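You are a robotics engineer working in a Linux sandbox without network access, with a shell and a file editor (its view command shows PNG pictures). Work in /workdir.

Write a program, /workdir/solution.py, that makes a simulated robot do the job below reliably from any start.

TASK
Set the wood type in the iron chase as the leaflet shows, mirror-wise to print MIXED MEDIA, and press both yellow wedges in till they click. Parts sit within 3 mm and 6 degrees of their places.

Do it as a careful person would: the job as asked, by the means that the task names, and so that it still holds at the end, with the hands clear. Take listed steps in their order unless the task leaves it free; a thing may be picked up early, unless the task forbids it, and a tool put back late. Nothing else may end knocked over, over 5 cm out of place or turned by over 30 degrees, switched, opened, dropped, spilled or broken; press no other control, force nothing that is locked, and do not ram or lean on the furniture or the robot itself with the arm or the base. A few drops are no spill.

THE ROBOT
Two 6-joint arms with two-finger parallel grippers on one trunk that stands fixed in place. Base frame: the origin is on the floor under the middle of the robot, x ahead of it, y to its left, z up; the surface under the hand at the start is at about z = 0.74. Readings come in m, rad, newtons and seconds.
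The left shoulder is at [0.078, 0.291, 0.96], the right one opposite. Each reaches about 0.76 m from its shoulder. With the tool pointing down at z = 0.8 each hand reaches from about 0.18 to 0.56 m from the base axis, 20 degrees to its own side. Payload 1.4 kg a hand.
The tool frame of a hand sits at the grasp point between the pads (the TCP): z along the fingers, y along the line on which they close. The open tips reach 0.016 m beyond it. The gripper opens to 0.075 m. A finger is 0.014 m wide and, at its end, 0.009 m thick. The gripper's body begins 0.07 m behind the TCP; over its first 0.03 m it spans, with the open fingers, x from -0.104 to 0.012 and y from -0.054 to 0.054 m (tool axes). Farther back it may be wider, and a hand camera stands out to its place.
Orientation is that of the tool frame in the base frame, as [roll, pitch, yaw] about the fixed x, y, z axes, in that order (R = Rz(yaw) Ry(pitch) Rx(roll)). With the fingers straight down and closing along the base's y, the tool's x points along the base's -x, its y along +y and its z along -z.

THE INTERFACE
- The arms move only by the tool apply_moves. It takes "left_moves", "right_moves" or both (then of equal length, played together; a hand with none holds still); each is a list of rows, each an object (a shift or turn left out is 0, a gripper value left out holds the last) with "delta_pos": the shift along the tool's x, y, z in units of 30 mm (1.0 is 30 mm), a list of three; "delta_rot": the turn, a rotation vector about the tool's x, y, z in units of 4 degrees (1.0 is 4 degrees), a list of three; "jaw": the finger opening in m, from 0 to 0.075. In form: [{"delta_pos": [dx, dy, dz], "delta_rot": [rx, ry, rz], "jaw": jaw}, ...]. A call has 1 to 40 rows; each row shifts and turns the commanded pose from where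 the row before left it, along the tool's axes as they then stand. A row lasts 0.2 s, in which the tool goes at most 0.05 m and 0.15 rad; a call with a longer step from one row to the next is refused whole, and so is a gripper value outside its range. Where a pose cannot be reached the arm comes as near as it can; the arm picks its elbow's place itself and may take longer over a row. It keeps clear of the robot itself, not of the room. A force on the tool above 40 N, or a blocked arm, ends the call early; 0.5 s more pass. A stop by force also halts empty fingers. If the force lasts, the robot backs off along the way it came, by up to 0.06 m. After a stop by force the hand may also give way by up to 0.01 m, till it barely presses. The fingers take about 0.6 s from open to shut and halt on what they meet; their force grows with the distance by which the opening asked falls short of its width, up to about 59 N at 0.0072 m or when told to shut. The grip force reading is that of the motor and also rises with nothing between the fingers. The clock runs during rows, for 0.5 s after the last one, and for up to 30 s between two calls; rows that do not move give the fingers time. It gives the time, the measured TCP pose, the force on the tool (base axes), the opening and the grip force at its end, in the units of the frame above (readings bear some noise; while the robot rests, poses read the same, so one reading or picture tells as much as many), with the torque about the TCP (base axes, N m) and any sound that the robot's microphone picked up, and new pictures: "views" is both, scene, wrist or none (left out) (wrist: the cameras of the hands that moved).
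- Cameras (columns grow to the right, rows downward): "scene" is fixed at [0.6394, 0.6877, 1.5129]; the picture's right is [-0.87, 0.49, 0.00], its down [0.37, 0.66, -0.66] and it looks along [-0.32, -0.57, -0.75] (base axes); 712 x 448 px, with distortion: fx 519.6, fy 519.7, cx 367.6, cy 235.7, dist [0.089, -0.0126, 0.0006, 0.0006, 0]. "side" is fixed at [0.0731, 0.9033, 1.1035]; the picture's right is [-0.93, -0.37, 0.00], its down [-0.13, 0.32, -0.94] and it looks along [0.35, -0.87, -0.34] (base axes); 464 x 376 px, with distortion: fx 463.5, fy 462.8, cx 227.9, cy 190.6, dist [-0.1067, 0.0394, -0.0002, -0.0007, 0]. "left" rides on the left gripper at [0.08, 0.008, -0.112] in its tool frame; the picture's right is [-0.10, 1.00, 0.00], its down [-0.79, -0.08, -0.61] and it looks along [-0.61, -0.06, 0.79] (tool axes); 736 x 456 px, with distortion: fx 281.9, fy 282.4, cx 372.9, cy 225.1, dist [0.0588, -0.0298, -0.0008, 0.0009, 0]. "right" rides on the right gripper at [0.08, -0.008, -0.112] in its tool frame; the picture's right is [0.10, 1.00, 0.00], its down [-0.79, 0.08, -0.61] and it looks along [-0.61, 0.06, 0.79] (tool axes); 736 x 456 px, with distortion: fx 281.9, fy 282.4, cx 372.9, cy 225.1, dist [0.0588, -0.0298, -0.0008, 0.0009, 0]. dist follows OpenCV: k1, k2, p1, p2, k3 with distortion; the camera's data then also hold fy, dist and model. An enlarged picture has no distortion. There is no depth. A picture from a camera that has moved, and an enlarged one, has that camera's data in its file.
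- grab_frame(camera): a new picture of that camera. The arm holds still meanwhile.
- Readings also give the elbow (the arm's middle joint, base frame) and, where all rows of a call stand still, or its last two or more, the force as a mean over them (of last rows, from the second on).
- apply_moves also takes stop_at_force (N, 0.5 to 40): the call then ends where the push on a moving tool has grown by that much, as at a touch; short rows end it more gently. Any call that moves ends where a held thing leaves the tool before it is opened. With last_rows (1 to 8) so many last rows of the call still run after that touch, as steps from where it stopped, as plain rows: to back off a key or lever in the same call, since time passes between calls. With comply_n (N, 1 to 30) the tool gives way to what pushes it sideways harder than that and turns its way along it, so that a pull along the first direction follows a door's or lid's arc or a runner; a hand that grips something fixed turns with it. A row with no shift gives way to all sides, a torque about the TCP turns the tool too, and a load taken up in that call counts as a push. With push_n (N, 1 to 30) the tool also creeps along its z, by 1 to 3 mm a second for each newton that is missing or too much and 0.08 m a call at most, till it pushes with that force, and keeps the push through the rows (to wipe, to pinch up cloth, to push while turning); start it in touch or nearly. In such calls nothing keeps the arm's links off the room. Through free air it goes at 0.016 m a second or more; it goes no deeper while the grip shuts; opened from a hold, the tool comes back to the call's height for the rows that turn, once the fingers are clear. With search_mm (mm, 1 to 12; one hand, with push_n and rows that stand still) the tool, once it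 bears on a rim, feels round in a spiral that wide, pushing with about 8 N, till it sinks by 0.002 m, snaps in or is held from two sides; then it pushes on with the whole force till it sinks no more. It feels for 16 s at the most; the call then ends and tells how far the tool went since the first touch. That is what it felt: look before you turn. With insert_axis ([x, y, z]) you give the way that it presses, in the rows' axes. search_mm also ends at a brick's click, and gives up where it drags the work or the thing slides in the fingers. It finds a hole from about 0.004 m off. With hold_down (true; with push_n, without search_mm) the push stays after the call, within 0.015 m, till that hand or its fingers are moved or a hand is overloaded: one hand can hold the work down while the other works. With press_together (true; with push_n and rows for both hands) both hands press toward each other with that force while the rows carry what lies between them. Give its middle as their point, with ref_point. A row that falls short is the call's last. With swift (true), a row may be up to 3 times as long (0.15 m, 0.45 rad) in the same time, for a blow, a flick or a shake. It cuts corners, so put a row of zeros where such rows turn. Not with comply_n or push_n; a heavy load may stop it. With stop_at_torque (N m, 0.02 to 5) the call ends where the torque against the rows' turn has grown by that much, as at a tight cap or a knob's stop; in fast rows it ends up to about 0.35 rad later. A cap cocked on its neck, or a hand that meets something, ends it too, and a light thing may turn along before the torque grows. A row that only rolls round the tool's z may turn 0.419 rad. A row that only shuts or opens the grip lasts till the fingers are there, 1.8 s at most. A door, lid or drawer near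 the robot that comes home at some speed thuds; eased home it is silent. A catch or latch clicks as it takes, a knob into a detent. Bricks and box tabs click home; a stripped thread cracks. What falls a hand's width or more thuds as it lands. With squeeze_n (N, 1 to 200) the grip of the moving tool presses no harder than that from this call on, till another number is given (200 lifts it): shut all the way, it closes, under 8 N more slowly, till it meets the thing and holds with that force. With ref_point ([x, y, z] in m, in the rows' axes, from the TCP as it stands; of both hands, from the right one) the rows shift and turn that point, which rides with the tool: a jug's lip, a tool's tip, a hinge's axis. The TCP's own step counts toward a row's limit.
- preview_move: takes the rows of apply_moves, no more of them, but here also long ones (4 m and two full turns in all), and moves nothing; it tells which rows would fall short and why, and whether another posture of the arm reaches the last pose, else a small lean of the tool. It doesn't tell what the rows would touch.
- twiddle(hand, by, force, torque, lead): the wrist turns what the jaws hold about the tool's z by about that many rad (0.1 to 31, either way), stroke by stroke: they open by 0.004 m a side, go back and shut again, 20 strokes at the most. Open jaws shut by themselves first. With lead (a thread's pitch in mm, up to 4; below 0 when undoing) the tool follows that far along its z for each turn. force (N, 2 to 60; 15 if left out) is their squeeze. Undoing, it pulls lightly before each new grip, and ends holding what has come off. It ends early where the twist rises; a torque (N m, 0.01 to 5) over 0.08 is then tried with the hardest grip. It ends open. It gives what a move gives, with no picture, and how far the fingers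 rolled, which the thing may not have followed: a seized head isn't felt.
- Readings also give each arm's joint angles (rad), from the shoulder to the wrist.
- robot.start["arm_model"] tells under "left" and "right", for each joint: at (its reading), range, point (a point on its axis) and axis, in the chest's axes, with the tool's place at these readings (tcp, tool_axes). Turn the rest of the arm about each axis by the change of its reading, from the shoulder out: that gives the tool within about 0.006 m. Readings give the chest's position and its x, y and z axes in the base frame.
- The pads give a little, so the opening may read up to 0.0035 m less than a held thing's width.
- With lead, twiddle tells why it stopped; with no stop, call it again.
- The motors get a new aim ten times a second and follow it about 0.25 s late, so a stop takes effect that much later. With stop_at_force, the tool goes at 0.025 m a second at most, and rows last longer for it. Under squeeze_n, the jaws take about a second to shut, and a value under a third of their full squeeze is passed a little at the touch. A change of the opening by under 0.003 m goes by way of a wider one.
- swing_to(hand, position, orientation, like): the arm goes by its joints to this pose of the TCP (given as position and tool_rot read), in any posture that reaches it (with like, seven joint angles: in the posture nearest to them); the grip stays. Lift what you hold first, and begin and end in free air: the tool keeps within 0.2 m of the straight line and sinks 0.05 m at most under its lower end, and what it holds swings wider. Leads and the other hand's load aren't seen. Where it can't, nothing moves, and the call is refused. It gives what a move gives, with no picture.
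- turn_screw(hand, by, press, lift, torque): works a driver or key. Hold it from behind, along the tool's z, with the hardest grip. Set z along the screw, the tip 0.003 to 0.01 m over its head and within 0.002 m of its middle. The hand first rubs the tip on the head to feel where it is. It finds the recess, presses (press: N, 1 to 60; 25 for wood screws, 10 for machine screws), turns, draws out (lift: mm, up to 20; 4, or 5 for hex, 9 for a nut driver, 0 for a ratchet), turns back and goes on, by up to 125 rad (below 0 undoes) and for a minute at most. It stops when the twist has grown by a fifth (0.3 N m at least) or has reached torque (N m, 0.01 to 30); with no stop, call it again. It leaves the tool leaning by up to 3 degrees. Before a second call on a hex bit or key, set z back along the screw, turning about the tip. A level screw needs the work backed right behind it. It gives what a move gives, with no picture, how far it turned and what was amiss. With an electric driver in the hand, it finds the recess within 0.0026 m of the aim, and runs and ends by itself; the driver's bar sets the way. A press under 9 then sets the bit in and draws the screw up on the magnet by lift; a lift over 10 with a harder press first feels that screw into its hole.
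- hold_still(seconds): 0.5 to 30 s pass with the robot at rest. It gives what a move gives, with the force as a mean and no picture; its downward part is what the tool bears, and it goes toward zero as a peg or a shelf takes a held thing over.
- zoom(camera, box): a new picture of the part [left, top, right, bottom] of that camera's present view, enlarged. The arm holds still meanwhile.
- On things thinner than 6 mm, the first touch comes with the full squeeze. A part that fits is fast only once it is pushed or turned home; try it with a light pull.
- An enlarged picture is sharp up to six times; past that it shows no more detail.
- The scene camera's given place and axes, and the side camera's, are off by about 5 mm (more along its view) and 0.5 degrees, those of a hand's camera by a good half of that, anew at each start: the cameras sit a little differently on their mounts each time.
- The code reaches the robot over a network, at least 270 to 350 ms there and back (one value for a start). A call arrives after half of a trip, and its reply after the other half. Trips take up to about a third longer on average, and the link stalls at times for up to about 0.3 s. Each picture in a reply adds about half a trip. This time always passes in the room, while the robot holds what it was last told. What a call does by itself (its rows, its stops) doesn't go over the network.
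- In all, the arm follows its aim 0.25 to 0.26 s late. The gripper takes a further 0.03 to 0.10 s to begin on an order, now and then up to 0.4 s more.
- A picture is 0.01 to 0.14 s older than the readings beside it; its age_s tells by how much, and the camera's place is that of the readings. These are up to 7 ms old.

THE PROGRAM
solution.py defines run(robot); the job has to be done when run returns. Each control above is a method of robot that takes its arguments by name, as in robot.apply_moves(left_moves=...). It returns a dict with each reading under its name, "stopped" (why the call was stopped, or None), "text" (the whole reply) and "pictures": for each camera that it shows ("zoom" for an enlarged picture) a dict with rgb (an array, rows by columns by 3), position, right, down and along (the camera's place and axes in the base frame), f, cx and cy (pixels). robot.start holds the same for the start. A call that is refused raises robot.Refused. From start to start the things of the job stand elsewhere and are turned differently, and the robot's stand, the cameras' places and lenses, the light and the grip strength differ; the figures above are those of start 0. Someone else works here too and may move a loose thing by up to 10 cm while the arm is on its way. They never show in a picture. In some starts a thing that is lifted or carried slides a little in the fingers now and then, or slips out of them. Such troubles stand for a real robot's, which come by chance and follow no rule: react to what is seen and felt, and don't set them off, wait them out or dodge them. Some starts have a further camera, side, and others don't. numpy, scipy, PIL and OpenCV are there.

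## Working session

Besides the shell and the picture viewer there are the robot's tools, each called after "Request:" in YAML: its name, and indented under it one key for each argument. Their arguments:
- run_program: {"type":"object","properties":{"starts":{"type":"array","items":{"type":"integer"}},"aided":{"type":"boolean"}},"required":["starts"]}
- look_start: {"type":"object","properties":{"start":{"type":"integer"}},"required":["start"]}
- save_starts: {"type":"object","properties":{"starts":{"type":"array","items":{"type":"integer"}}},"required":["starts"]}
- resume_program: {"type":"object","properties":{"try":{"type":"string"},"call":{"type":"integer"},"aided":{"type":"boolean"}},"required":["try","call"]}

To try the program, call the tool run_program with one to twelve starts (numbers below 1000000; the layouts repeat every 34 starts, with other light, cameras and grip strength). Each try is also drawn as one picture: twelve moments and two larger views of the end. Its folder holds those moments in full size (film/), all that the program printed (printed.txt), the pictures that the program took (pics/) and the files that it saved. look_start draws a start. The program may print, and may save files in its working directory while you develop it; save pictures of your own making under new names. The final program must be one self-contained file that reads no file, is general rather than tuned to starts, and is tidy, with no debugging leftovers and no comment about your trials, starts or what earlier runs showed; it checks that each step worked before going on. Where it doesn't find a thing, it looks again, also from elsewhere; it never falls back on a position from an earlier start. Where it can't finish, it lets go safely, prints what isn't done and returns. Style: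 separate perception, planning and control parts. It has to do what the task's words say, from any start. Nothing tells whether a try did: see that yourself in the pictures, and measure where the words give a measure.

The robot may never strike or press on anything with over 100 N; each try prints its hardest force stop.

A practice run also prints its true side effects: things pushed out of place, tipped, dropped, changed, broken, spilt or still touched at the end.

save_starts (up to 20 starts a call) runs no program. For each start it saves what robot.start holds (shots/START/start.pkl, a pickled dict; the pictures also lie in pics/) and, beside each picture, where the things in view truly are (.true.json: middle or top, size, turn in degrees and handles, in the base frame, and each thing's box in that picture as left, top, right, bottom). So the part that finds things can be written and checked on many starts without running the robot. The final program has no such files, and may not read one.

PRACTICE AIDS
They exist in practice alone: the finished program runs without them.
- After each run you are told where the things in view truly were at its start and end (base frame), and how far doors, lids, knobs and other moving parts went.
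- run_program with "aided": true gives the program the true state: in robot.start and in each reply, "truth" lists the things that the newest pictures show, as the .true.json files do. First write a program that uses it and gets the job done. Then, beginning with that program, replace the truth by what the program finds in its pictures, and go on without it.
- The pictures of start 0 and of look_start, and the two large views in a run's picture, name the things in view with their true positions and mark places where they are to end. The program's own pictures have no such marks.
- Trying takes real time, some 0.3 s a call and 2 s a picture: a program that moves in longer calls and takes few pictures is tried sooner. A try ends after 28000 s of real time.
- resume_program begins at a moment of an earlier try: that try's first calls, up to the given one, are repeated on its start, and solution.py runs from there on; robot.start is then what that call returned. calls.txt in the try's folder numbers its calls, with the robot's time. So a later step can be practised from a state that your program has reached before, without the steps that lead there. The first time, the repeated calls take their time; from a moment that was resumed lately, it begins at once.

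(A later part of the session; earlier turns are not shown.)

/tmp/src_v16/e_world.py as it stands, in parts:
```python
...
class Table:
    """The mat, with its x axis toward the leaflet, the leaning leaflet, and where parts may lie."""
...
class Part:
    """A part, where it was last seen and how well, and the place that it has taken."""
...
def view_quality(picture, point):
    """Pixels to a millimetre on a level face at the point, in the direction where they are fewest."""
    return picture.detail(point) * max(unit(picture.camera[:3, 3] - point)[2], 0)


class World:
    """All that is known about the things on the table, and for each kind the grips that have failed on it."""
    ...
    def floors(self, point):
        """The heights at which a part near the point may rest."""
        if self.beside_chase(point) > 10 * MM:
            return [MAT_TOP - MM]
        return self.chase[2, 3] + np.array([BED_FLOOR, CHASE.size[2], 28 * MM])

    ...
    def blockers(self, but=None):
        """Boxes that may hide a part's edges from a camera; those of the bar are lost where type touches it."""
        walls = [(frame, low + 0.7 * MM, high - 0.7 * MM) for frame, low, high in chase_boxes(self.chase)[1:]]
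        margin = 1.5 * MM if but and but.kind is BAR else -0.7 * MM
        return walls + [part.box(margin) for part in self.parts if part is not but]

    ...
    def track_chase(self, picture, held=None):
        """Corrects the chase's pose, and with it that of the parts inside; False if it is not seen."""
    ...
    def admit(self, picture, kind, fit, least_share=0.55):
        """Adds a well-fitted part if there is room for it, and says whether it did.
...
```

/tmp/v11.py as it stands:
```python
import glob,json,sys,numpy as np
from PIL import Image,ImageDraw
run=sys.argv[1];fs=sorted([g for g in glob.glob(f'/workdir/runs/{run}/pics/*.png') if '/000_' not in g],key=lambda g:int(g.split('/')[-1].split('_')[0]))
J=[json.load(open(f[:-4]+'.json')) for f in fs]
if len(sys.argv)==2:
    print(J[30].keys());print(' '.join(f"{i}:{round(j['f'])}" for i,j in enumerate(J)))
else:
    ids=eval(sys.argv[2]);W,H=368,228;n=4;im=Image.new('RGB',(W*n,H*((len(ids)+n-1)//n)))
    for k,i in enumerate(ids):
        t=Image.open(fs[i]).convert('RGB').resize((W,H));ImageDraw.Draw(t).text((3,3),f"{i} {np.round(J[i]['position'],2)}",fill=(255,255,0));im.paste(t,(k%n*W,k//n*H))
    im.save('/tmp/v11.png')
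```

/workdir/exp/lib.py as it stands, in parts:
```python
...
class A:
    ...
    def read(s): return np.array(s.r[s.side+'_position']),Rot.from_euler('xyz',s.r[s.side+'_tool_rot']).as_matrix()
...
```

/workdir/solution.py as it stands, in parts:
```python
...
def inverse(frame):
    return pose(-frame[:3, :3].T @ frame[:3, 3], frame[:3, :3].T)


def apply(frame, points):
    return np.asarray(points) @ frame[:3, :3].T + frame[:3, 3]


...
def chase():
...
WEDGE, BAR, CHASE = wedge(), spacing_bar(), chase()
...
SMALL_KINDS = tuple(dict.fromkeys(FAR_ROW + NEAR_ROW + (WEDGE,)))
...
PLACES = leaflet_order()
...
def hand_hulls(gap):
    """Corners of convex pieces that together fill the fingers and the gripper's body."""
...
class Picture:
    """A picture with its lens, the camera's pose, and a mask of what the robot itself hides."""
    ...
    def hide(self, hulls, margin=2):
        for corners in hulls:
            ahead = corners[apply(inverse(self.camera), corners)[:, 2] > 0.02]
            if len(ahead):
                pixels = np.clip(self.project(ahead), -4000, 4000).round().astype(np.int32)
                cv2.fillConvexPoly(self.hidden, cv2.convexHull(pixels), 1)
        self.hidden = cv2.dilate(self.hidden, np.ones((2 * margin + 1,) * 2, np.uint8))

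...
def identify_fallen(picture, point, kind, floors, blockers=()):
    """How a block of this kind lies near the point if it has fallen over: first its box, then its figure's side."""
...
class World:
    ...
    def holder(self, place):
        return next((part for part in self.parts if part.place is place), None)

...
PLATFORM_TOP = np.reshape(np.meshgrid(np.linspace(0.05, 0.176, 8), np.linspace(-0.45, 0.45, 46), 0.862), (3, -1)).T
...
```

```bash
cd /workdir; sed -n '/^#504/,/^#527/p' runs/071_start3820/log.txt | grep -v "SET letter [MEDXI]\|SET red\|SET blue\|SET spacing\|SET yellow\|fit_chase\|\. move" | cut -c1-200 | head -70; sed -n '/def measure/,/def review_type/p' src/e_world.py; sed -n '/def recognise/,$p' src/e_world.py
```

```text
#504 fit_held -> score 0.88 share 0.71 change [3.6 0.1 -1.7 0.2 -0.6 -0.5]
#504 put_down
#506 fit_held -> score 0.93 share 0.71 change [-0.2 0.1 0.1 0.2 0.2 0.2]
#508 let_go
#511 measure -> yellow wedge score 0.96 share 1.00 change [0.3 -0.2 -2.2 -0.4 -0.4 -0.3]
#511 advance ==== 12 letter A cpu 162
#511 plan_move -> letter A left cost 3.0 pitch +35 tool(x[0. 0.8 -0.6] y[1. -0. 0.]) open 49 (411.3 65.0 765.3 | 44.0 1.7 y89.8) to (502.8 190.5 746.0 | 0.0 -0.0 y60.5)
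#511 take letter A
#513 track_chase True [1.5 -3.7 0.8 -0.5 -0. -0.3]
#513 measure -> letter A score 0.28 share 1.00 change [1.6 -0.7 4.7 -2.1 0.9 -0.7]
#513 identify -> letter D 0.93 0.64 (420.2 77.6 750.1 | 0.6 -0.1 y-89.4)
#513 forget -> letter A inchase(-14.1 18.1 19.7 | 44.1 1.6 y178.9) TRUE(-55.0 -30.0 9.5 | tilt 90 y-114)
#513 !! Surprise what seemed a letter A is something else
#513 advance ==== 12 letter A cpu 164
#513 search
#513 look_at [418.6 65.2]
#515 track_chase True [0.6 2.9 -0.4 0.3 -0.1 0. ]
#515 measure -> SET letter A score 0.17 share 0.90 change [7.9 -0.4 -0.7 -0.7 -0.6 0.2]
#515 measure -> yellow wedge score 0.90 share 0.54 change [-2.8 -0.8 1.6 0.6 0.8 0.3]
#515 identify -> letter A 0.70 0.51 (423.4 -13.0 751.1 | 1.1 17.2 y-70.9)
#515 look_at [345. 49.1]
#517 track_chase True [0.7 0. 0. -0.2 -0.2 -0. ]
#517 measure -> SET letter A score 0.13 share 0.87 change [-6.8 6.3 0.3 0. 0. 0.3]
#517 measure -> yellow wedge score 0.97 share 0.78 change [0.2 -0.6 -0.4 -0.1 -0.7 -0. ]
#517 identify -> letter A 0.62 0.44 (345.0 61.6 748.6 | -0.2 -1.4 y160.2)
#517 admit -> letter A score 0.80 share 0.92 (410.2 62.2 766.1 | 44.8 2.2 y89.3) ADDED
#517 advance ==== 12 letter A cpu 178
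#517 plan_move -> letter A left cost 3.5 pitch +40 tool(x[0. 0.8 -0.6] y[1. -0. 0.]) open 49 (410.2 62.2 766.1 | 44.8 2.2 y89.3) to (502.8 190.5 746.0 | 0.0 -0.0 y60.5)
#517 take letter A
#519 track_chase True [-2.4 -0.5 0.1 -0.1 0.3 0.3]
#519 measure -> letter A score 0.29 share 0.90 change [0.9 -2.4 2.2 1. 1.5 -0.9]
#519 identify -> letter D 0.93 0.61 (422.6 79.2 749.5 | 0.6 0.4 y-89.3)
#519 forget -> letter A inchase(-14.1 17.6 20.4 | 44.5 1.8 y178.7) TRUE(-55.0 -30.0 9.5 | tilt 90 y-114)
#519 !! Surprise what seemed a letter A is something else
#519 advance ==== 12 letter A cpu 180
#519 search
#519 look_at [417.6 62.4]
#521 track_chase True [1.4 -0.1 0. 0.2 -0.1 -0.3]
#521 measure -> SET letter A score 0.17 share 0.90 change [7.6 -0.5 -0.7 -1. -0.7 0.1]
#521 measure -> yellow wedge score 0.90 share 0.47 change [-0.4 1.5 -0. 0.4 0.7 0.2]
#521 identify -> letter A 0.67 0.54 (422.7 -12.1 751.4 | 1.5 18.5 y-70.9)
#521 look_at [345. 49.1]
#523 track_chase True [1.2 0.6 -0.2 -0.2 -0.2 -0. ]
#523 measure -> SET letter A score 0.15 share 0.79 change [-6.5 6.4 0.6 -0.1 -0.3 -0.1]
#523 measure -> yellow wedge score 0.96 share 0.78 change [0.2 -1.7 0.3 -0.3 -0.7 -0.1]
#523 admit -> letter A score 0.82 share 0.90 (410.4 62.1 765.7 | 44.6 2.3 y89.4) ADDED
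#523 advance ==== 12 letter A cpu 200
#523 plan_move -> letter A left cost 3.7 pitch +35 tool(x[0. 0.8 -0.6] y[1. -0. 0.]) open 49 (410.4 62.1 765.7 | 44.6 2.3 y89.4) to (502.8 190.5 746.0 | 0.0 -0.0 y60.5)
#523 take letter A
#525 track_chase True [-3.1 -1.4 0.3 -0.2 0.3 0.2]
#525 measure -> letter A score 0.29 share 0.91 change [0.8 -1.9 3.1 0.6 1.4 -1.7]
#525 identify -> letter D 0.94 0.61 (421.7 79.8 749.6 | 0.9 0.6 y-89.0)
#525 forget -> letter A inchase(-14.1 17.7 20.1 | 44.3 1.8 y178.9) TRUE(-55.0 -30.0 9.5 | tilt 90 y-114)
#525 !! Surprise what seemed a letter A is something else
#525 advance ==== 12 letter A cpu 203
#525 search
#525 look_at [417.8 62.4]
    def measure(self, picture, part):
        """Fits a part afresh near its known pose; a set part is taken to have moved only on good evidence.

        A loose part is also sought higher and lower, since an arm that reaches far misjudges its own height.
        """
        blockers, unmoved = self.blockers(part), Fit(part.frame)
        if part.kind is BAR:
            return self.measure_bar(picture, part, blockers)
        if part.place:
            start = self.bedded(part) if part.quality else part.frame
            unmoved = refit(picture, part.kind, start, 6 * MM, stiffness(3, 3), blockers)
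            if unmoved.score > SURE:
                return unmoved
        fits = (refit(picture, part.kind, raised(part.frame, height), 16 * MM, stiffness(6, 4), blockers, swing=6 * DEG)
                for height in (0, 14 * MM, -14 * MM))
        fit = next(fits)
        if 0.4 < fit.score < 0.8:
            fit = try_leaning(picture, part.kind, fit, blockers)
        if not part.place and not fit.is_fair():
            fit = next((other for other in fits if other.score > SURE), fit)
        return fit if fit.score > unmoved.score + 0.08 else unmoved

    def measure_bar(self, picture, bar, blockers):
        """Fits the bar; its distance is hard to tell from its end, so on the mat it is tied to the mat's height."""
        start, belief = bar.frame, stiffness((12, 6, 4), (2, 2, 4))
        if lean(start) < 6 * DEG:
            start, height = levelled(start), start[2, 3] - MAT_TOP
            if height < 5 * MM and min(self.table.inset(bar.middle()), self.beside_chase(bar.middle())) > 0:
                start, belief = raised(start, -height), stiffness((12, 6, 1.5), (1.5, 1.5, 4))
        if bar.place:
            return refit_long(picture, BAR.outline, start, 5 * MM, stiffness((6, 4, 2), (0.7, 1.5, 3)), blockers)
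        return refit_long(picture, BAR.outline, start, 14 * MM, belief, blockers)

    def share_in_view(self, picture, part):
        return visible_edges(picture, part.kind.outline, part.frame, self.blockers(part)).share

    def review(self, picture, parts):
        """Measures those of the parts that are in view and lists the ones seen.

        A loose part that is missed is forgotten at once.  A set one that is missed, or seems out of
        its place, is at first only doubted, by a quality of nil.
        """
        seen = []
        for part in list(parts):
            quality, share = view_quality(picture, part.middle()), self.share_in_view(picture, part)
            if quality < min(0.8 * part.quality, 0.9) or share < IN_VIEW:
                continue
            fit, trusted = self.measure(picture, part), part.place and part.quality
            strayed = trusted and not self.is_seated(Part(part.kind, fit.frame), part.place)
            if fit.is_fair() and not strayed:
                if quality > 0.7 * part.quality or distance(fit.frame, part.frame) > 8 * MM:
                    part.frame, part.quality = fit.frame, quality
                seen.append(part)
            elif quality > 0.7 and share > 0.6:
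                if not trusted:
                    self.forget(part)
                part.quality = 0.0
        return seen

    def review_around(self, picture, part):
        """Measures a part's loose neighbours even if they were once seen better, so that their distances are right."""
        neighbours = [other for other in self.loose() if other is not part and distance(other.frame, part.frame) < 0.12]
        for other in neighbours:
            other.quality = min(other.quality, 0.7)
        self.review(picture, neighbours)

    def review_type(self, picture):
    def recognise(self, picture, part):
        """Tries all kinds and turns on a loose part; False if it has turned out to be of another kind."""
        if part.kind is BAR or part.place:
            return True
        known, blockers, point = self.measure(picture, part), self.blockers(part), part.middle() + 10 * MM * Z
        options = [identify(picture, point, SMALL_KINDS, self.floors(point), blockers)]
        if part.has_fallen() and part.kind is not WEDGE:
            options.append((part.kind, identify_fallen(picture, point, part.kind, self.floors(point), blockers)))
        kind, fit = max(options, key=lambda option: evidence(picture, *option))
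        gain = evidence(picture, kind, fit) - evidence(picture, part.kind, known)
        if gain > (0.02 if shows_figure(picture, kind, fit.frame) else 0.15) and fit.score > SURE and fit.share > 0.5:
            if kind is not part.kind:
                self.forget(part)
                self.admit(picture, kind, fit)
                return False
            part.frame = nearest_alike(kind, fit.frame, part.frame)
        return True

    def novelties(self, picture, least_quality):
        """Points at which the picture shows something unknown, as long as small parts are missing."""
        tried, known = [], None
        while known != len(self.parts):
            known = len(self.parts)
            for point in lumps(picture, self.table.region, [part.box(3 * MM) for part in self.loose()]):
                if (set(self.missing()) - {BAR} and view_quality(picture, point) > least_quality
                        and all(box_distance(part.box(), point - 10 * MM * Z) > 4 * MM for part in self.loose())
                        and all(np.linalg.norm(point - other) > 8 * MM for other in tried)):
                    tried.append(point)
                    yield point

    def scan(self, picture):
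        """Looks for the missing parts wherever the picture shows something that is not yet known."""
        if BAR in self.missing():
            self.admit(picture, BAR, find_bar(picture, self.table.region, self.blockers()))
        for point in self.novelties(picture, 0.45):
            wanted = [kind for kind in self.missing() if kind is not BAR]
            self.admit(picture, *identify(picture, point, wanted, self.floors(point), self.blockers()))

    def scan_fallen(self, picture):
        """Looks likewise for missing parts that have fallen over, or that lean on something near."""
        for point in self.novelties(picture, 1.0):
            kinds, floors, blockers = list(self.missing() - Counter([BAR])), self.floors(point), self.blockers()
            fits = [(kind, identify_fallen(picture, point, kind, floors, blockers))
                    for kind in kinds if kind is not WEDGE]
            if min(box_distance(box, point) for box in blockers) < 30 * MM:
                fits.append(identify_leaning(picture, point, kinds, floors[0], blockers))
            for kind, fit in sorted(fits, key=lambda entry: -entry[1].score):
                if self.admit(picture, kind, fit):
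                    break

    def admit(self, picture, kind, fit, least_share=0.55):
        """Adds a well-fitted part if there is room for it, and says whether it did.

        A leaning one must fit better than others, above all an I, for which any dark stripe may pass.
        """
        leaning = (12 if kind is LETTER_I else 22) < lean(fit.frame) / DEG < 72
        if fit.score < SURE + 0.08 * leaning or fit.share < least_share:
            return False
        part = Part(kind, fit.frame, view_quality(picture, fit.frame[:3, 3]))
        if part.overlaps(self.parts) or any(box_distance(box, part.middle()) <= 0 for box in chase_boxes(self.chase)):
            return False
        self.parts.append(part)
        return True
```

```bash
cd /workdir; grep -n "def identify_fallen" -B2 -A32 src/*.py | cut -d- -f3- | head -60; grep -n "^def identify(" -A30 src/*.py | cut -d- -f3-; grep -n "def evidence" -A14 src/*.py | cut -d- -f3-; grep -n "def shows_figure" -A10 src/*.py | cut -d- -f3-; ls runs/071_start3820/pics | grep png | sed -n '165,185p' | tr '\n' ' '; python3 /tmp/v11.py 071_start3820 "range(165,181)"
```

```text
src/d_search.py:198:def identify_fallen(picture, point, kind, floors, blockers=()):
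    """How a block of this kind lies near the point if it has fallen over: first its box, then its figure's side."""
    guesses = list(guesses_at(picture, point, kind, kind.rests()[1:4], floors))
    box = best_fit(picture, guesses, 16 * MM, stiffness(5, 5), blockers, keep=8)[1]
    halves = [about(kind.size * (0, 0, 0.5), turn(axis, np.pi)) for axis in (X, Y, Z)]
    fits = [fit_kind(picture, kind, box.frame @ half, stiffness(4, 4), blockers) for half in halves if box.score > 0.5]
    return max([box] + fits, key=lambda fit: evidence(picture, kind, fit))


def identify_leaning(picture, point, kinds, floor, blockers=()):
    """Which of the kinds leans steeply near the point, and how."""
    guesses = [guess for kind in kinds if (kind is WEDGE) == is_yellow_at(picture, point)
               for guess in guesses_at(picture, point, kind, kind.leans(), [floor])]
    return best_fit(picture, guesses, 16 * MM, stiffness(6, 8), blockers, keep=12)


def squared_up(hold, kind):
    """A part's pose in the tool's frame once the pads have centred it and turned it square to them."""
    middle, across = kind.size * (0, 0, 0.5), hold[:3, np.abs(hold[1, :3]).argmax()]
    skew = np.cross(across * np.sign(across[1]), Y)
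    squaring = rotation(unit(skew) * np.arcsin(np.linalg.norm(skew)))
    return pose(apply(hold, middle) * (1, 0, 1), squaring @ hold[:3, :3]) @ pose(-middle)


def fit_held(picture, kind, tool, hold, blockers=()):
    """Fits a part between the pads, where it can only have slid along them or rolled between them."""
    across = np.abs(hold[1, :3]) > 0.7
    belief = stiffness(np.where(across, 1, 4), np.where(across, 1.5 if kind is BAR else 5, 1.5))
    best = unmoved = fit_kind(picture, kind, tool @ hold, belief, blockers)
    for roll, drop in itertools.product((0, -8, 8), (0, 5)):
        if best.score < 0.75:
            start = tool @ about(FINGERTIP - 4 * MM * Z, turn(Y, roll * DEG)) @ shift(z=drop * MM) @ hold
            fit = refit(picture, kind, start, 6 * MM, belief, blockers)
src/d_search.py:179:def identify(picture, point, kinds, floors, blockers=()):
    """Which of the kinds is near the point, and how: a wedge in any way, a block only upright."""
    yellow = is_yellow_at(picture, point)
    guesses = [guess for kind in kinds if (kind is WEDGE) == yellow
               for guess in guesses_at(picture, point, kind, kind.rests()[:4 if yellow else 1], floors)]
    kind, fit = best_fit(picture, guesses, 14 * MM, stiffness(6, 6), blockers, keep=3 + len(floors) + 2 * yellow)
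    return kind, try_leaning(picture, kind, fit, blockers) if 0.45 < fit.score < 0.8 else fit


def shows_figure(picture, kind, frame):
    """Whether a block's figure faces the camera; a wedge needs none to be told apart."""
    return kind is WEDGE or unit(picture.camera[:3, 3] - apply(frame, kind.size * Z)) @ frame[:3, 2] > 0.2


def evidence(picture, kind, fit):
    """A fit's score, which counts for less if it rests on a block's body alone."""
    return fit.score - 0.1 * (not shows_figure(picture, kind, fit.frame))


def identify_fallen(picture, point, kind, floors, blockers=()):
    """How a block of this kind lies near the point if it has fallen over: first its box, then its figure's side."""
    guesses = list(guesses_at(picture, point, kind, kind.rests()[1:4], floors))
    box = best_fit(picture, guesses, 16 * MM, stiffness(5, 5), blockers, keep=8)[1]
    halves = [about(kind.size * (0, 0, 0.5), turn(axis, np.pi)) for axis in (X, Y, Z)]
    fits = [fit_kind(picture, kind, box.frame @ half, stiffness(4, 4), blockers) for half in halves if box.score > 0.5]
    return max([box] + fits, key=lambda fit: evidence(picture, kind, fit))


def identify_leaning(picture, point, kinds, floor, blockers=()):
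    """Which of the kinds leans steeply near the point, and how."""
    guesses = [guess for kind in kinds if (kind is WEDGE) == is_yellow_at(picture, point)
src/d_search.py:193:def evidence(picture, kind, fit):
    """A fit's score, which counts for less if it rests on a block's body alone."""
    return fit.score - 0.1 * (not shows_figure(picture, kind, fit.frame))


def identify_fallen(picture, point, kind, floors, blockers=()):
    """How a block of this kind lies near the point if it has fallen over: first its box, then its figure's side."""
    guesses = list(guesses_at(picture, point, kind, kind.rests()[1:4], floors))
    box = best_fit(picture, guesses, 16 * MM, stiffness(5, 5), blockers, keep=8)[1]
    halves = [about(kind.size * (0, 0, 0.5), turn(axis, np.pi)) for axis in (X, Y, Z)]
    fits = [fit_kind(picture, kind, box.frame @ half, stiffness(4, 4), blockers) for half in halves if box.score > 0.5]
    return max([box] + fits, key=lambda fit: evidence(picture, kind, fit))


def identify_leaning(picture, point, kinds, floor, blockers=()):
src/d_search.py:188:def shows_figure(picture, kind, frame):
    """Whether a block's figure faces the camera; a wedge needs none to be told apart."""
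    return kind is WEDGE or unit(picture.camera[:3, 3] - apply(frame, kind.size * Z)) @ frame[:3, 2] > 0.2


def evidence(picture, kind, fit):
    """A fit's score, which counts for less if it rests on a block's body alone."""
    return fit.score - 0.1 * (not shows_figure(picture, kind, fit.frame))


def identify_fallen(picture, point, kind, floors, blockers=()):
539_zoom.png 541_zoom.png 544_zoom.png 546_zoom.png 548_zoom.png 552_zoom.png 554_zoom.png 559_zoom.png 561_zoom.png 563_zoom.png 565_zoom.png 568_zoom.png 570_zoom.png 572_zoom.png 574_zoom.png 576_zoom.png 578_zoom.png 581_zoom.png 584_zoom.png 586_zoom.png 588_zoom.png 
```

View /tmp/v11.png

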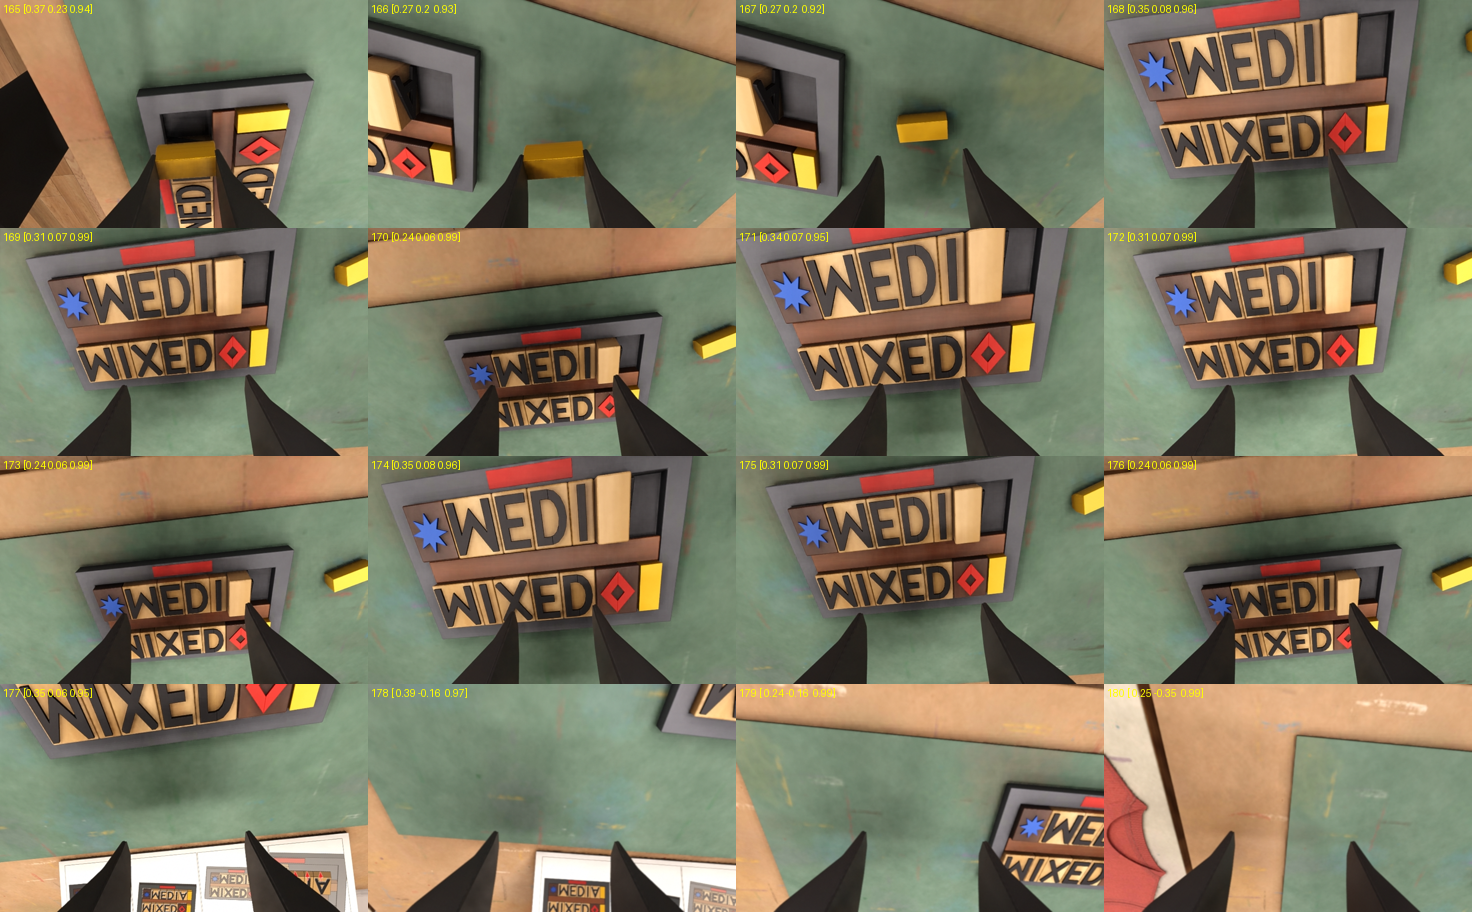

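```bash
cd /workdir; export OMP_NUM_THREADS=1 OPENBLAS_NUM_THREADS=1; cat exp/lib.py | head -60; grep -n "def guesses_at" -A16 src/d_search.py; grep -n "def rests" -A12 src/b_shapes.py; grep -n "def overlaps" -A10 src/e_world.py; grep -n "def row_part" -A8 src/e_world.py; grep -n "^SURE\|SURE," src/*.py | head -3; grep -n "^class Part" -B1 -A10 src/e_world.py
```

```text
import numpy as np, pickle
from scipy.spatial.transform import Rotation as Rot
def rv(v): return Rot.from_rotvec(v).as_matrix()
def Rz(d): return rv([0,0,np.radians(d)])
def Ry(d): return rv([0,np.radians(d),0])
DOWN=np.diag([-1,1,-1.])
def rows_to(p0,R0,p1,R1,step=0.03,ang=0.1,n=None):
    v=Rot.from_matrix(R0.T@R1).as_rotvec()
    n=n or int(max(1,np.ceil(np.linalg.norm(p1-p0)/step),np.ceil(np.linalg.norm(v)/ang)))
    rows=[];R=R0
    for i in range(n):
        rows.append({"delta_pos":[float(x) for x in R.T@(p1-p0)/n/0.03],"delta_rot":[float(x) for x in v/n/np.radians(4)]})
        R=R@rv(v/n)
    return rows
LOG=[]
class A:
    def __init__(s,robot,side):
        s.robot=robot;s.side=side;s.r=robot.start
        s.p,s.R=s.read()
    def read(s): return np.array(s.r[s.side+'_position']),Rot.from_euler('xyz',s.r[s.side+'_tool_rot']).as_matrix()
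    def go(s,p,R=None,jaw=None,tag='',n=None,step=0.03,still=0,**kw):
        p=np.array(p,float);R=s.R if R is None else R
        rows=rows_to(s.p,s.R,p,R,n=n,step=step)+[{} for _ in range(still)]
        if jaw is not None: rows[0]['jaw']=jaw
        s.r=s.robot.apply_moves(**{s.side+'_moves':rows},**kw)
        s.p,s.R=p,R
        s.log(tag)
        return s.r
    def log(s,tag): LOG.append(dict(tag=tag,side=s.side,p=s.p.copy(),R=s.R.copy(),r=s.r))
    def hold(s,t,tag='hold'):
        s.r=s.robot.hold_still(seconds=t);s.log(tag)
    def pic(s,box=None,tag='pic'):
        z=s.robot.grab_frame(camera=s.side) if box is None else s.robot.zoom(camera=s.side,box=box)
        LOG.append(dict(tag=tag,side=s.side,p=s.p.copy(),R=s.R.copy(),r=s.r,pic=list(z['pictures'].values())[0],truth=z.get('truth')))
def save(): pickle.dump(LOG,open('log.pkl','wb'))
171:def guesses_at(picture, point, kind, rests, floors):
172-    """Poses of a kind, resting in these ways at these heights, in which its top appears where the point does."""
173-    for rest, floor in itertools.product(rests, floors):
174-        top = picture.point_at(picture.project(point), floor + np.abs(rest[2, :3]) @ kind.size)
175-        for angle in np.arange(0, (kind.period if abs(rest[2, 2]) > 0.9 else 2 * np.pi) - 0.01, 15 * DEG):
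176-            yield kind, shift(*top[:2], floor) @ turn(Z, angle) @ rest
177-
178-
179-def identify(picture, point, kinds, floors, blockers=()):
180-    """Which of the kinds is near the point, and how: a wedge in any way, a block only upright."""
181-    yellow = is_yellow_at(picture, point)
182-    guesses = [guess for kind in kinds if (kind is WEDGE) == yellow
183-               for guess in guesses_at(picture, point, kind, kind.rests()[:4 if yellow else 1], floors)]
184-    kind, fit = best_fit(picture, guesses, 14 * MM, stiffness(6, 6), blockers, keep=3 + len(floors) + 2 * yellow)
185-    return kind, try_leaning(picture, kind, fit, blockers) if 0.45 < fit.score < 0.8 else fit
186-
187-
110:    def rests(self):
111-        """Its poses when it stands upright, lies on an end, on a side, or on its head."""
112-        ways = np.eye(4), turn(Y, np.pi / 2), turn(X, np.pi / 2), turn(Y, np.pi)
113-        return [self.resting(way) for way in ways]
114-
115-    def leans(self):
116-        """Its poses when it is propped up against something."""
117-        return [self.resting(turn(X, angle * DEG) @ turn(Z, side))
118-                for angle in (25, 45, 65) for side in np.arange(0, self.period - 0.01, 30 * DEG)]
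119-
120-
121-def flips_of(kind):
122-    return [turn(Z, angle) for angle in np.arange(0, 6, kind.period)]
101:    def overlaps(self, others):
102-        return any(box_distance(other.box(), self.middle()) <= 0 for other in others)
103-
104-    def crowds(self, others):
105-        corners = apply(self.frame, self.kind.points())
106-        return any(box_distance(other.box(), corners).min() < 20 * MM for other in others)
107-
108-
109-def view_quality(picture, point):
110-    """Pixels to a millimetre on a level face at the point, in the direction where they are fewest."""
111-    return picture.detail(point) * max(unit(picture.camera[:3, 3] - point)[2], 0)
173:    def row_part(self, place, way):
174-        """The parts that are set before (-1) or after (1) a place in its row, the nearest first."""
175-        others = PLACES[PLACES.index(place)::way][1:]
176-        return [self.holder(other) for other in others if other.row == place.row and self.holder(other)]
177-
178-    def lag(self, place):
179-        """By how much the row before a place falls short of being closed up."""
180-        return max([0.0] + [-self.offset(part, part.place)[0, 3] for part in self.row_part(place, -1)[:1]])
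181-
src/e_world.py:9:SURE, IN_VIEW = 0.72, 0.35
75-@dataclass(eq=False)
76:class Part:
77-    """A part, where it was last seen and how well, and the place that it has taken."""
78-    kind: Kind
79-    frame: np.ndarray
80-    quality: float = 0.0
81-    place: Place = None
82-
83-    def middle(self):
84-        return apply(self.frame, self.kind.size * (0, 0, 0.5))
85-
86-    def box(self, margin=0.0):
```

```bash
cd /workdir; export OMP_NUM_THREADS=1 OPENBLAS_NUM_THREADS=1; grep -n "    def look" -A16 src/h_arm.py; grep -n "^class World" -A12 src/e_world.py; cat > /tmp/slot.py <<'EOF'
import pickle,glob,json,sys,time,numpy as np
from PIL import Image
sys.path.insert(0,'/workdir'); exec(open('/workdir/solution.py').read())
run='/workdir/runs/071_start3820'
D=pickle.load(open(run+'/shots.pkl','rb'));S=D['shots']
fs=sorted([g for g in glob.glob(run+'/pics/*.png') if '/000_' not in g],key=lambda g:int(g.split('/')[-1].split('_')[0]))
K={k.name:k for k in SMALL_KINDS+(BAR,)}
T=Table.__new__(Table);T.__dict__.update(D['table'])
def load(i):
    s=S[i];j=json.load(open(fs[i][:-4]+'.json'));j['rgb']=np.array(Image.open(fs[i]).convert('RGB'))
    p=Picture(j);p.camera=s['camera'].copy()
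    try: p.hide_hand(s['tool'],s['gap'])
    except AttributeError: pass
    w=World(T,s['chase'].copy());w.parts=[Part(K[n],f.copy(),q,None if pl is None else PLACES[pl]) for n,f,q,pl in s['parts'] if n!='letter A']
    return p,w
if __name__=='__main__':
  for i in [int(a) for a in sys.argv[1:]]:
    p,w=load(i);ok=w.track_chase(p);place=PLACES[12];t=time.process_time()
    pt=apply(w.chase@place.frame,place.kind.size*Z)
    f=identify_fallen(p,pt,place.kind,w.floors(pt)[:1],w.blockers())
    e=inverse(w.chase)@f.frame
    print(i,S[i]['call'],ok,'q %.2f'%view_quality(p,pt),'score %.2f share %.2f'%(f.score,f.share),'mid',np.round(apply(e,place.kind.size*(0,0,.5))*1e3),'up',np.round(e[:3,2],2),'admit',w.admit(p,place.kind,f),'%.1fs'%(time.process_time()-t))
EOF
python3 /tmp/slot.py 152 155 156 157 168 169 170 171 172 173 174 175 176 183 186 187 188
```

```text
103:    def look(self, box=CLOSE_UP):
104-        """A new picture of the hand's camera: the box enlarged, or without one the whole view."""
105-        if box is None:
106-            picture = Picture(self.call("grab_frame", camera=self.side)["pictures"][self.side])
107-        else:
108-            picture = Picture(self.call("zoom", camera=self.side, box=list(box))["pictures"]["zoom"])
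109-        self.read = picture.camera @ inverse(self.told_mount)
110-        picture.camera = self.tool() @ self.mount
111-        picture.hide([apply(self.tool(), hull) for hull in hand_hulls(self.gap)] + [PLATFORM_TOP])
112-        return picture
113-
114-    def sighting(self, fit):
115-        """A list with the sighting of the chase that a good fit in the newest picture stands for, else an empty one."""
116-        if fit.score < 0.78 or fit.share < 0.45:
117-            return []
118-        return [Sighting(self.side, self.read_joints(), inverse(self.tool()) @ fit.frame, fit.covariance)]
119-
114:class World:
115-    """All that is known about the things on the table, and for each kind the grips that have failed on it."""
116-
117-    def __init__(self, table, chase):
118-        self.table, self.chase, self.parts, self.failed_grips = table, chase, [], defaultdict(list)
119-
120-    # ---- what is where ----
121-
122-    def missing(self):
123-        return NEEDED - Counter(part.kind for part in self.parts)
124-
125-    def holder(self, place):
126-        return next((part for part in self.parts if part.place is place), None)
152 462 True q 1.95 score 0.90 share 0.83 mid [-56. -29.  23.] up [-1.   -0.01 -0.  ] admit True 0.4s
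155 476 True q 2.76 score 0.98 share 1.00 mid [-55. -30.  23.] up [ 1.   -0.   -0.03] admit True 0.3s
156 478 True q 1.79 score 0.78 share 0.87 mid [-54. -29.  21.] up [-1.    0.   -0.03] admit True 0.3s
157 480 True q 1.66 score 0.65 share 0.70 mid [-54. -35.  24.] up [ 1.   -0.01 -0.  ] admit False 0.3s
168 513 True q 2.81 score 0.92 share 1.00 mid [-56. -30.  23.] up [ 1.    0.01 -0.08] admit True 0.3s
169 515 True q 2.29 score 0.91 share 1.00 mid [-56. -29.  20.] up [-1.    0.    0.09] admit True 0.3s
170 517 True q 1.66 score 0.35 share 0.77 mid [-52. -32.  27.] up [-0.95  0.29  0.08] admit False 0.3s
171 519 True q 2.97 score 0.95 share 0.92 mid [-57. -29.  20.] up [-0.99 -0.    0.12] admit True 0.3s
172 521 True q 2.30 score 0.89 share 1.00 mid [-57. -29.  20.] up [-0.99 -0.    0.11] admit True 0.3s
173 523 True q 1.65 score 0.45 share 0.66 mid [-52. -29.  22.] up [-0.97  0.23  0.01] admit False 0.3s
174 525 True q 2.81 score 0.99 share 1.00 mid [-55. -29.  21.] up [ 1.    0.   -0.01] admit True 0.3s
175 527 True q 2.27 score 0.88 share 1.00 mid [-57. -29.  20.] up [-0.99 -0.    0.11] admit True 0.3s
176 529 True q 1.65 score 0.41 share 0.65 mid [-52. -29.  22.] up [-0.97  0.23  0.01] admit False 0.3s
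183 545 True q 1.35 score 0.30 share 0.92 mid [-61. -37.  27.] up [-1.   -0.01  0.02] admit False 0.3s
186 551 True q 1.69 score 0.90 share 0.73 mid [-54. -30.  23.] up [-1.   -0.02  0.04] admit True 0.3s
187 553 True q 1.39 score 0.79 share 0.65 mid [-55. -29.  22.] up [-1.    0.02  0.04] admit True 0.4s
188 556 True q 1.03 score 0.51 share 0.31 mid [-73. -37.  17.] up [-0.01  0.01 -1.  ] admit False 0.3s
```

```bash
cd /workdir; export OMP_NUM_THREADS=1 OPENBLAS_NUM_THREADS=1; cat > /tmp/slot2.py <<'EOF'
import pickle,glob,json,sys,time,numpy as np
from PIL import Image
exec(open('/workdir/solution.py').read())
K={k.name:k for k in SMALL_KINDS+(BAR,)}
run='/workdir/runs/'+sys.argv[1]
D=pickle.load(open(run+'/shots.pkl','rb'));S=D['shots']
fs=sorted([g for g in glob.glob(run+'/pics/*.png') if '/000_' not in g],key=lambda g:int(g.split('/')[-1].split('_')[0]))
T=Table.__new__(Table);T.__dict__.update(D['table'])
res=[]
for i,s in enumerate(S):
    if not s['parts'] or s['gap']<0.048: continue
    j=json.load(open(fs[i][:-4]+'.json'));j['rgb']=np.array(Image.open(fs[i]).convert('RGB'))
    p=Picture(j);p.camera=s['camera'].copy();p.hide([apply(s['tool'],h) for h in hand_hulls(s['gap'])]+[PLATFORM_TOP])
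    w=World(T,s['chase'].copy());w.parts=[Part(K[n],f.copy(),q,None if pl is None else PLACES[pl]) for n,f,q,pl in s['parts']]
    if view_quality(p,w.chase[:3,3])<1 or not w.track_chase(p): continue
    for n,place in enumerate(PLACES):
        top=apply(w.chase@place.frame,place.kind.size*Z)
        if place.kind in (BAR,WEDGE) or w.holder(place) or view_quality(p,top)<=1: continue
        f=identify_fallen(p,top,place.kind,w.floors(top)[:1],w.blockers())
        ok=w.admit(p,place.kind,f)
        if ok: w.parts.pop()
        res.append((round(f.score,2),round(f.share,2),ok,i,n,place.kind.name))
print(sys.argv[1],len(res),'admitted',[r for r in res if r[2]],'top',sorted([r for r in res if r[1]>.55])[-4:])
EOF
nproc; for r in 070_start11 070_start29 070_start47 070_start56; do timeout 300 python3 /tmp/slot2.py $r & done; wait
```

```text
1
070_start56 146 admitted [] top [(np.float64(0.48), np.float64(0.97), False, 96, 12, 'letter A'), (np.float64(0.52), np.float64(0.68), False, 16, 1, 'letter I'), (np.float64(0.6), np.float64(0.79), False, 41, 5, 'red diamond'), (np.float64(0.67), np.float64(1.0), False, 47, 5, 'red diamond')]
070_start11 159 admitted [] top [(np.float64(0.47), np.float64(0.85), False, 14, 7, 'blue star'), (np.float64(0.47), np.float64(1.0), False, 23, 2, 'letter X'), (np.float64(0.48), np.float64(0.74), False, 53, 12, 'letter A'), (np.float64(0.49), np.float64(1.0), False, 41, 5, 'red diamond')]
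070_start47 162 admitted [(np.float64(0.73), np.float64(1.0), True, 51, 5, 'red diamond')] top [(np.float64(0.47), np.float64(0.93), False, 72, 11, 'letter I'), (np.float64(0.51), np.float64(0.67), False, 45, 5, 'red diamond'), (np.float64(0.54), np.float64(0.59), False, 16, 0, 'letter M'), (np.float64(0.73), np.float64(1.0), True, 51, 5, 'red diamond')]
070_start29 170 admitted [] top [(np.float64(0.42), np.float64(0.86), False, 103, 11, 'letter I'), (np.float64(0.44), np.float64(0.59), False, 103, 12, 'letter A'), (np.float64(0.47), np.float64(0.74), False, 84, 7, 'blue star'), (np.float64(0.6), np.float64(0.8), False, 85, 7, 'blue star')]
```

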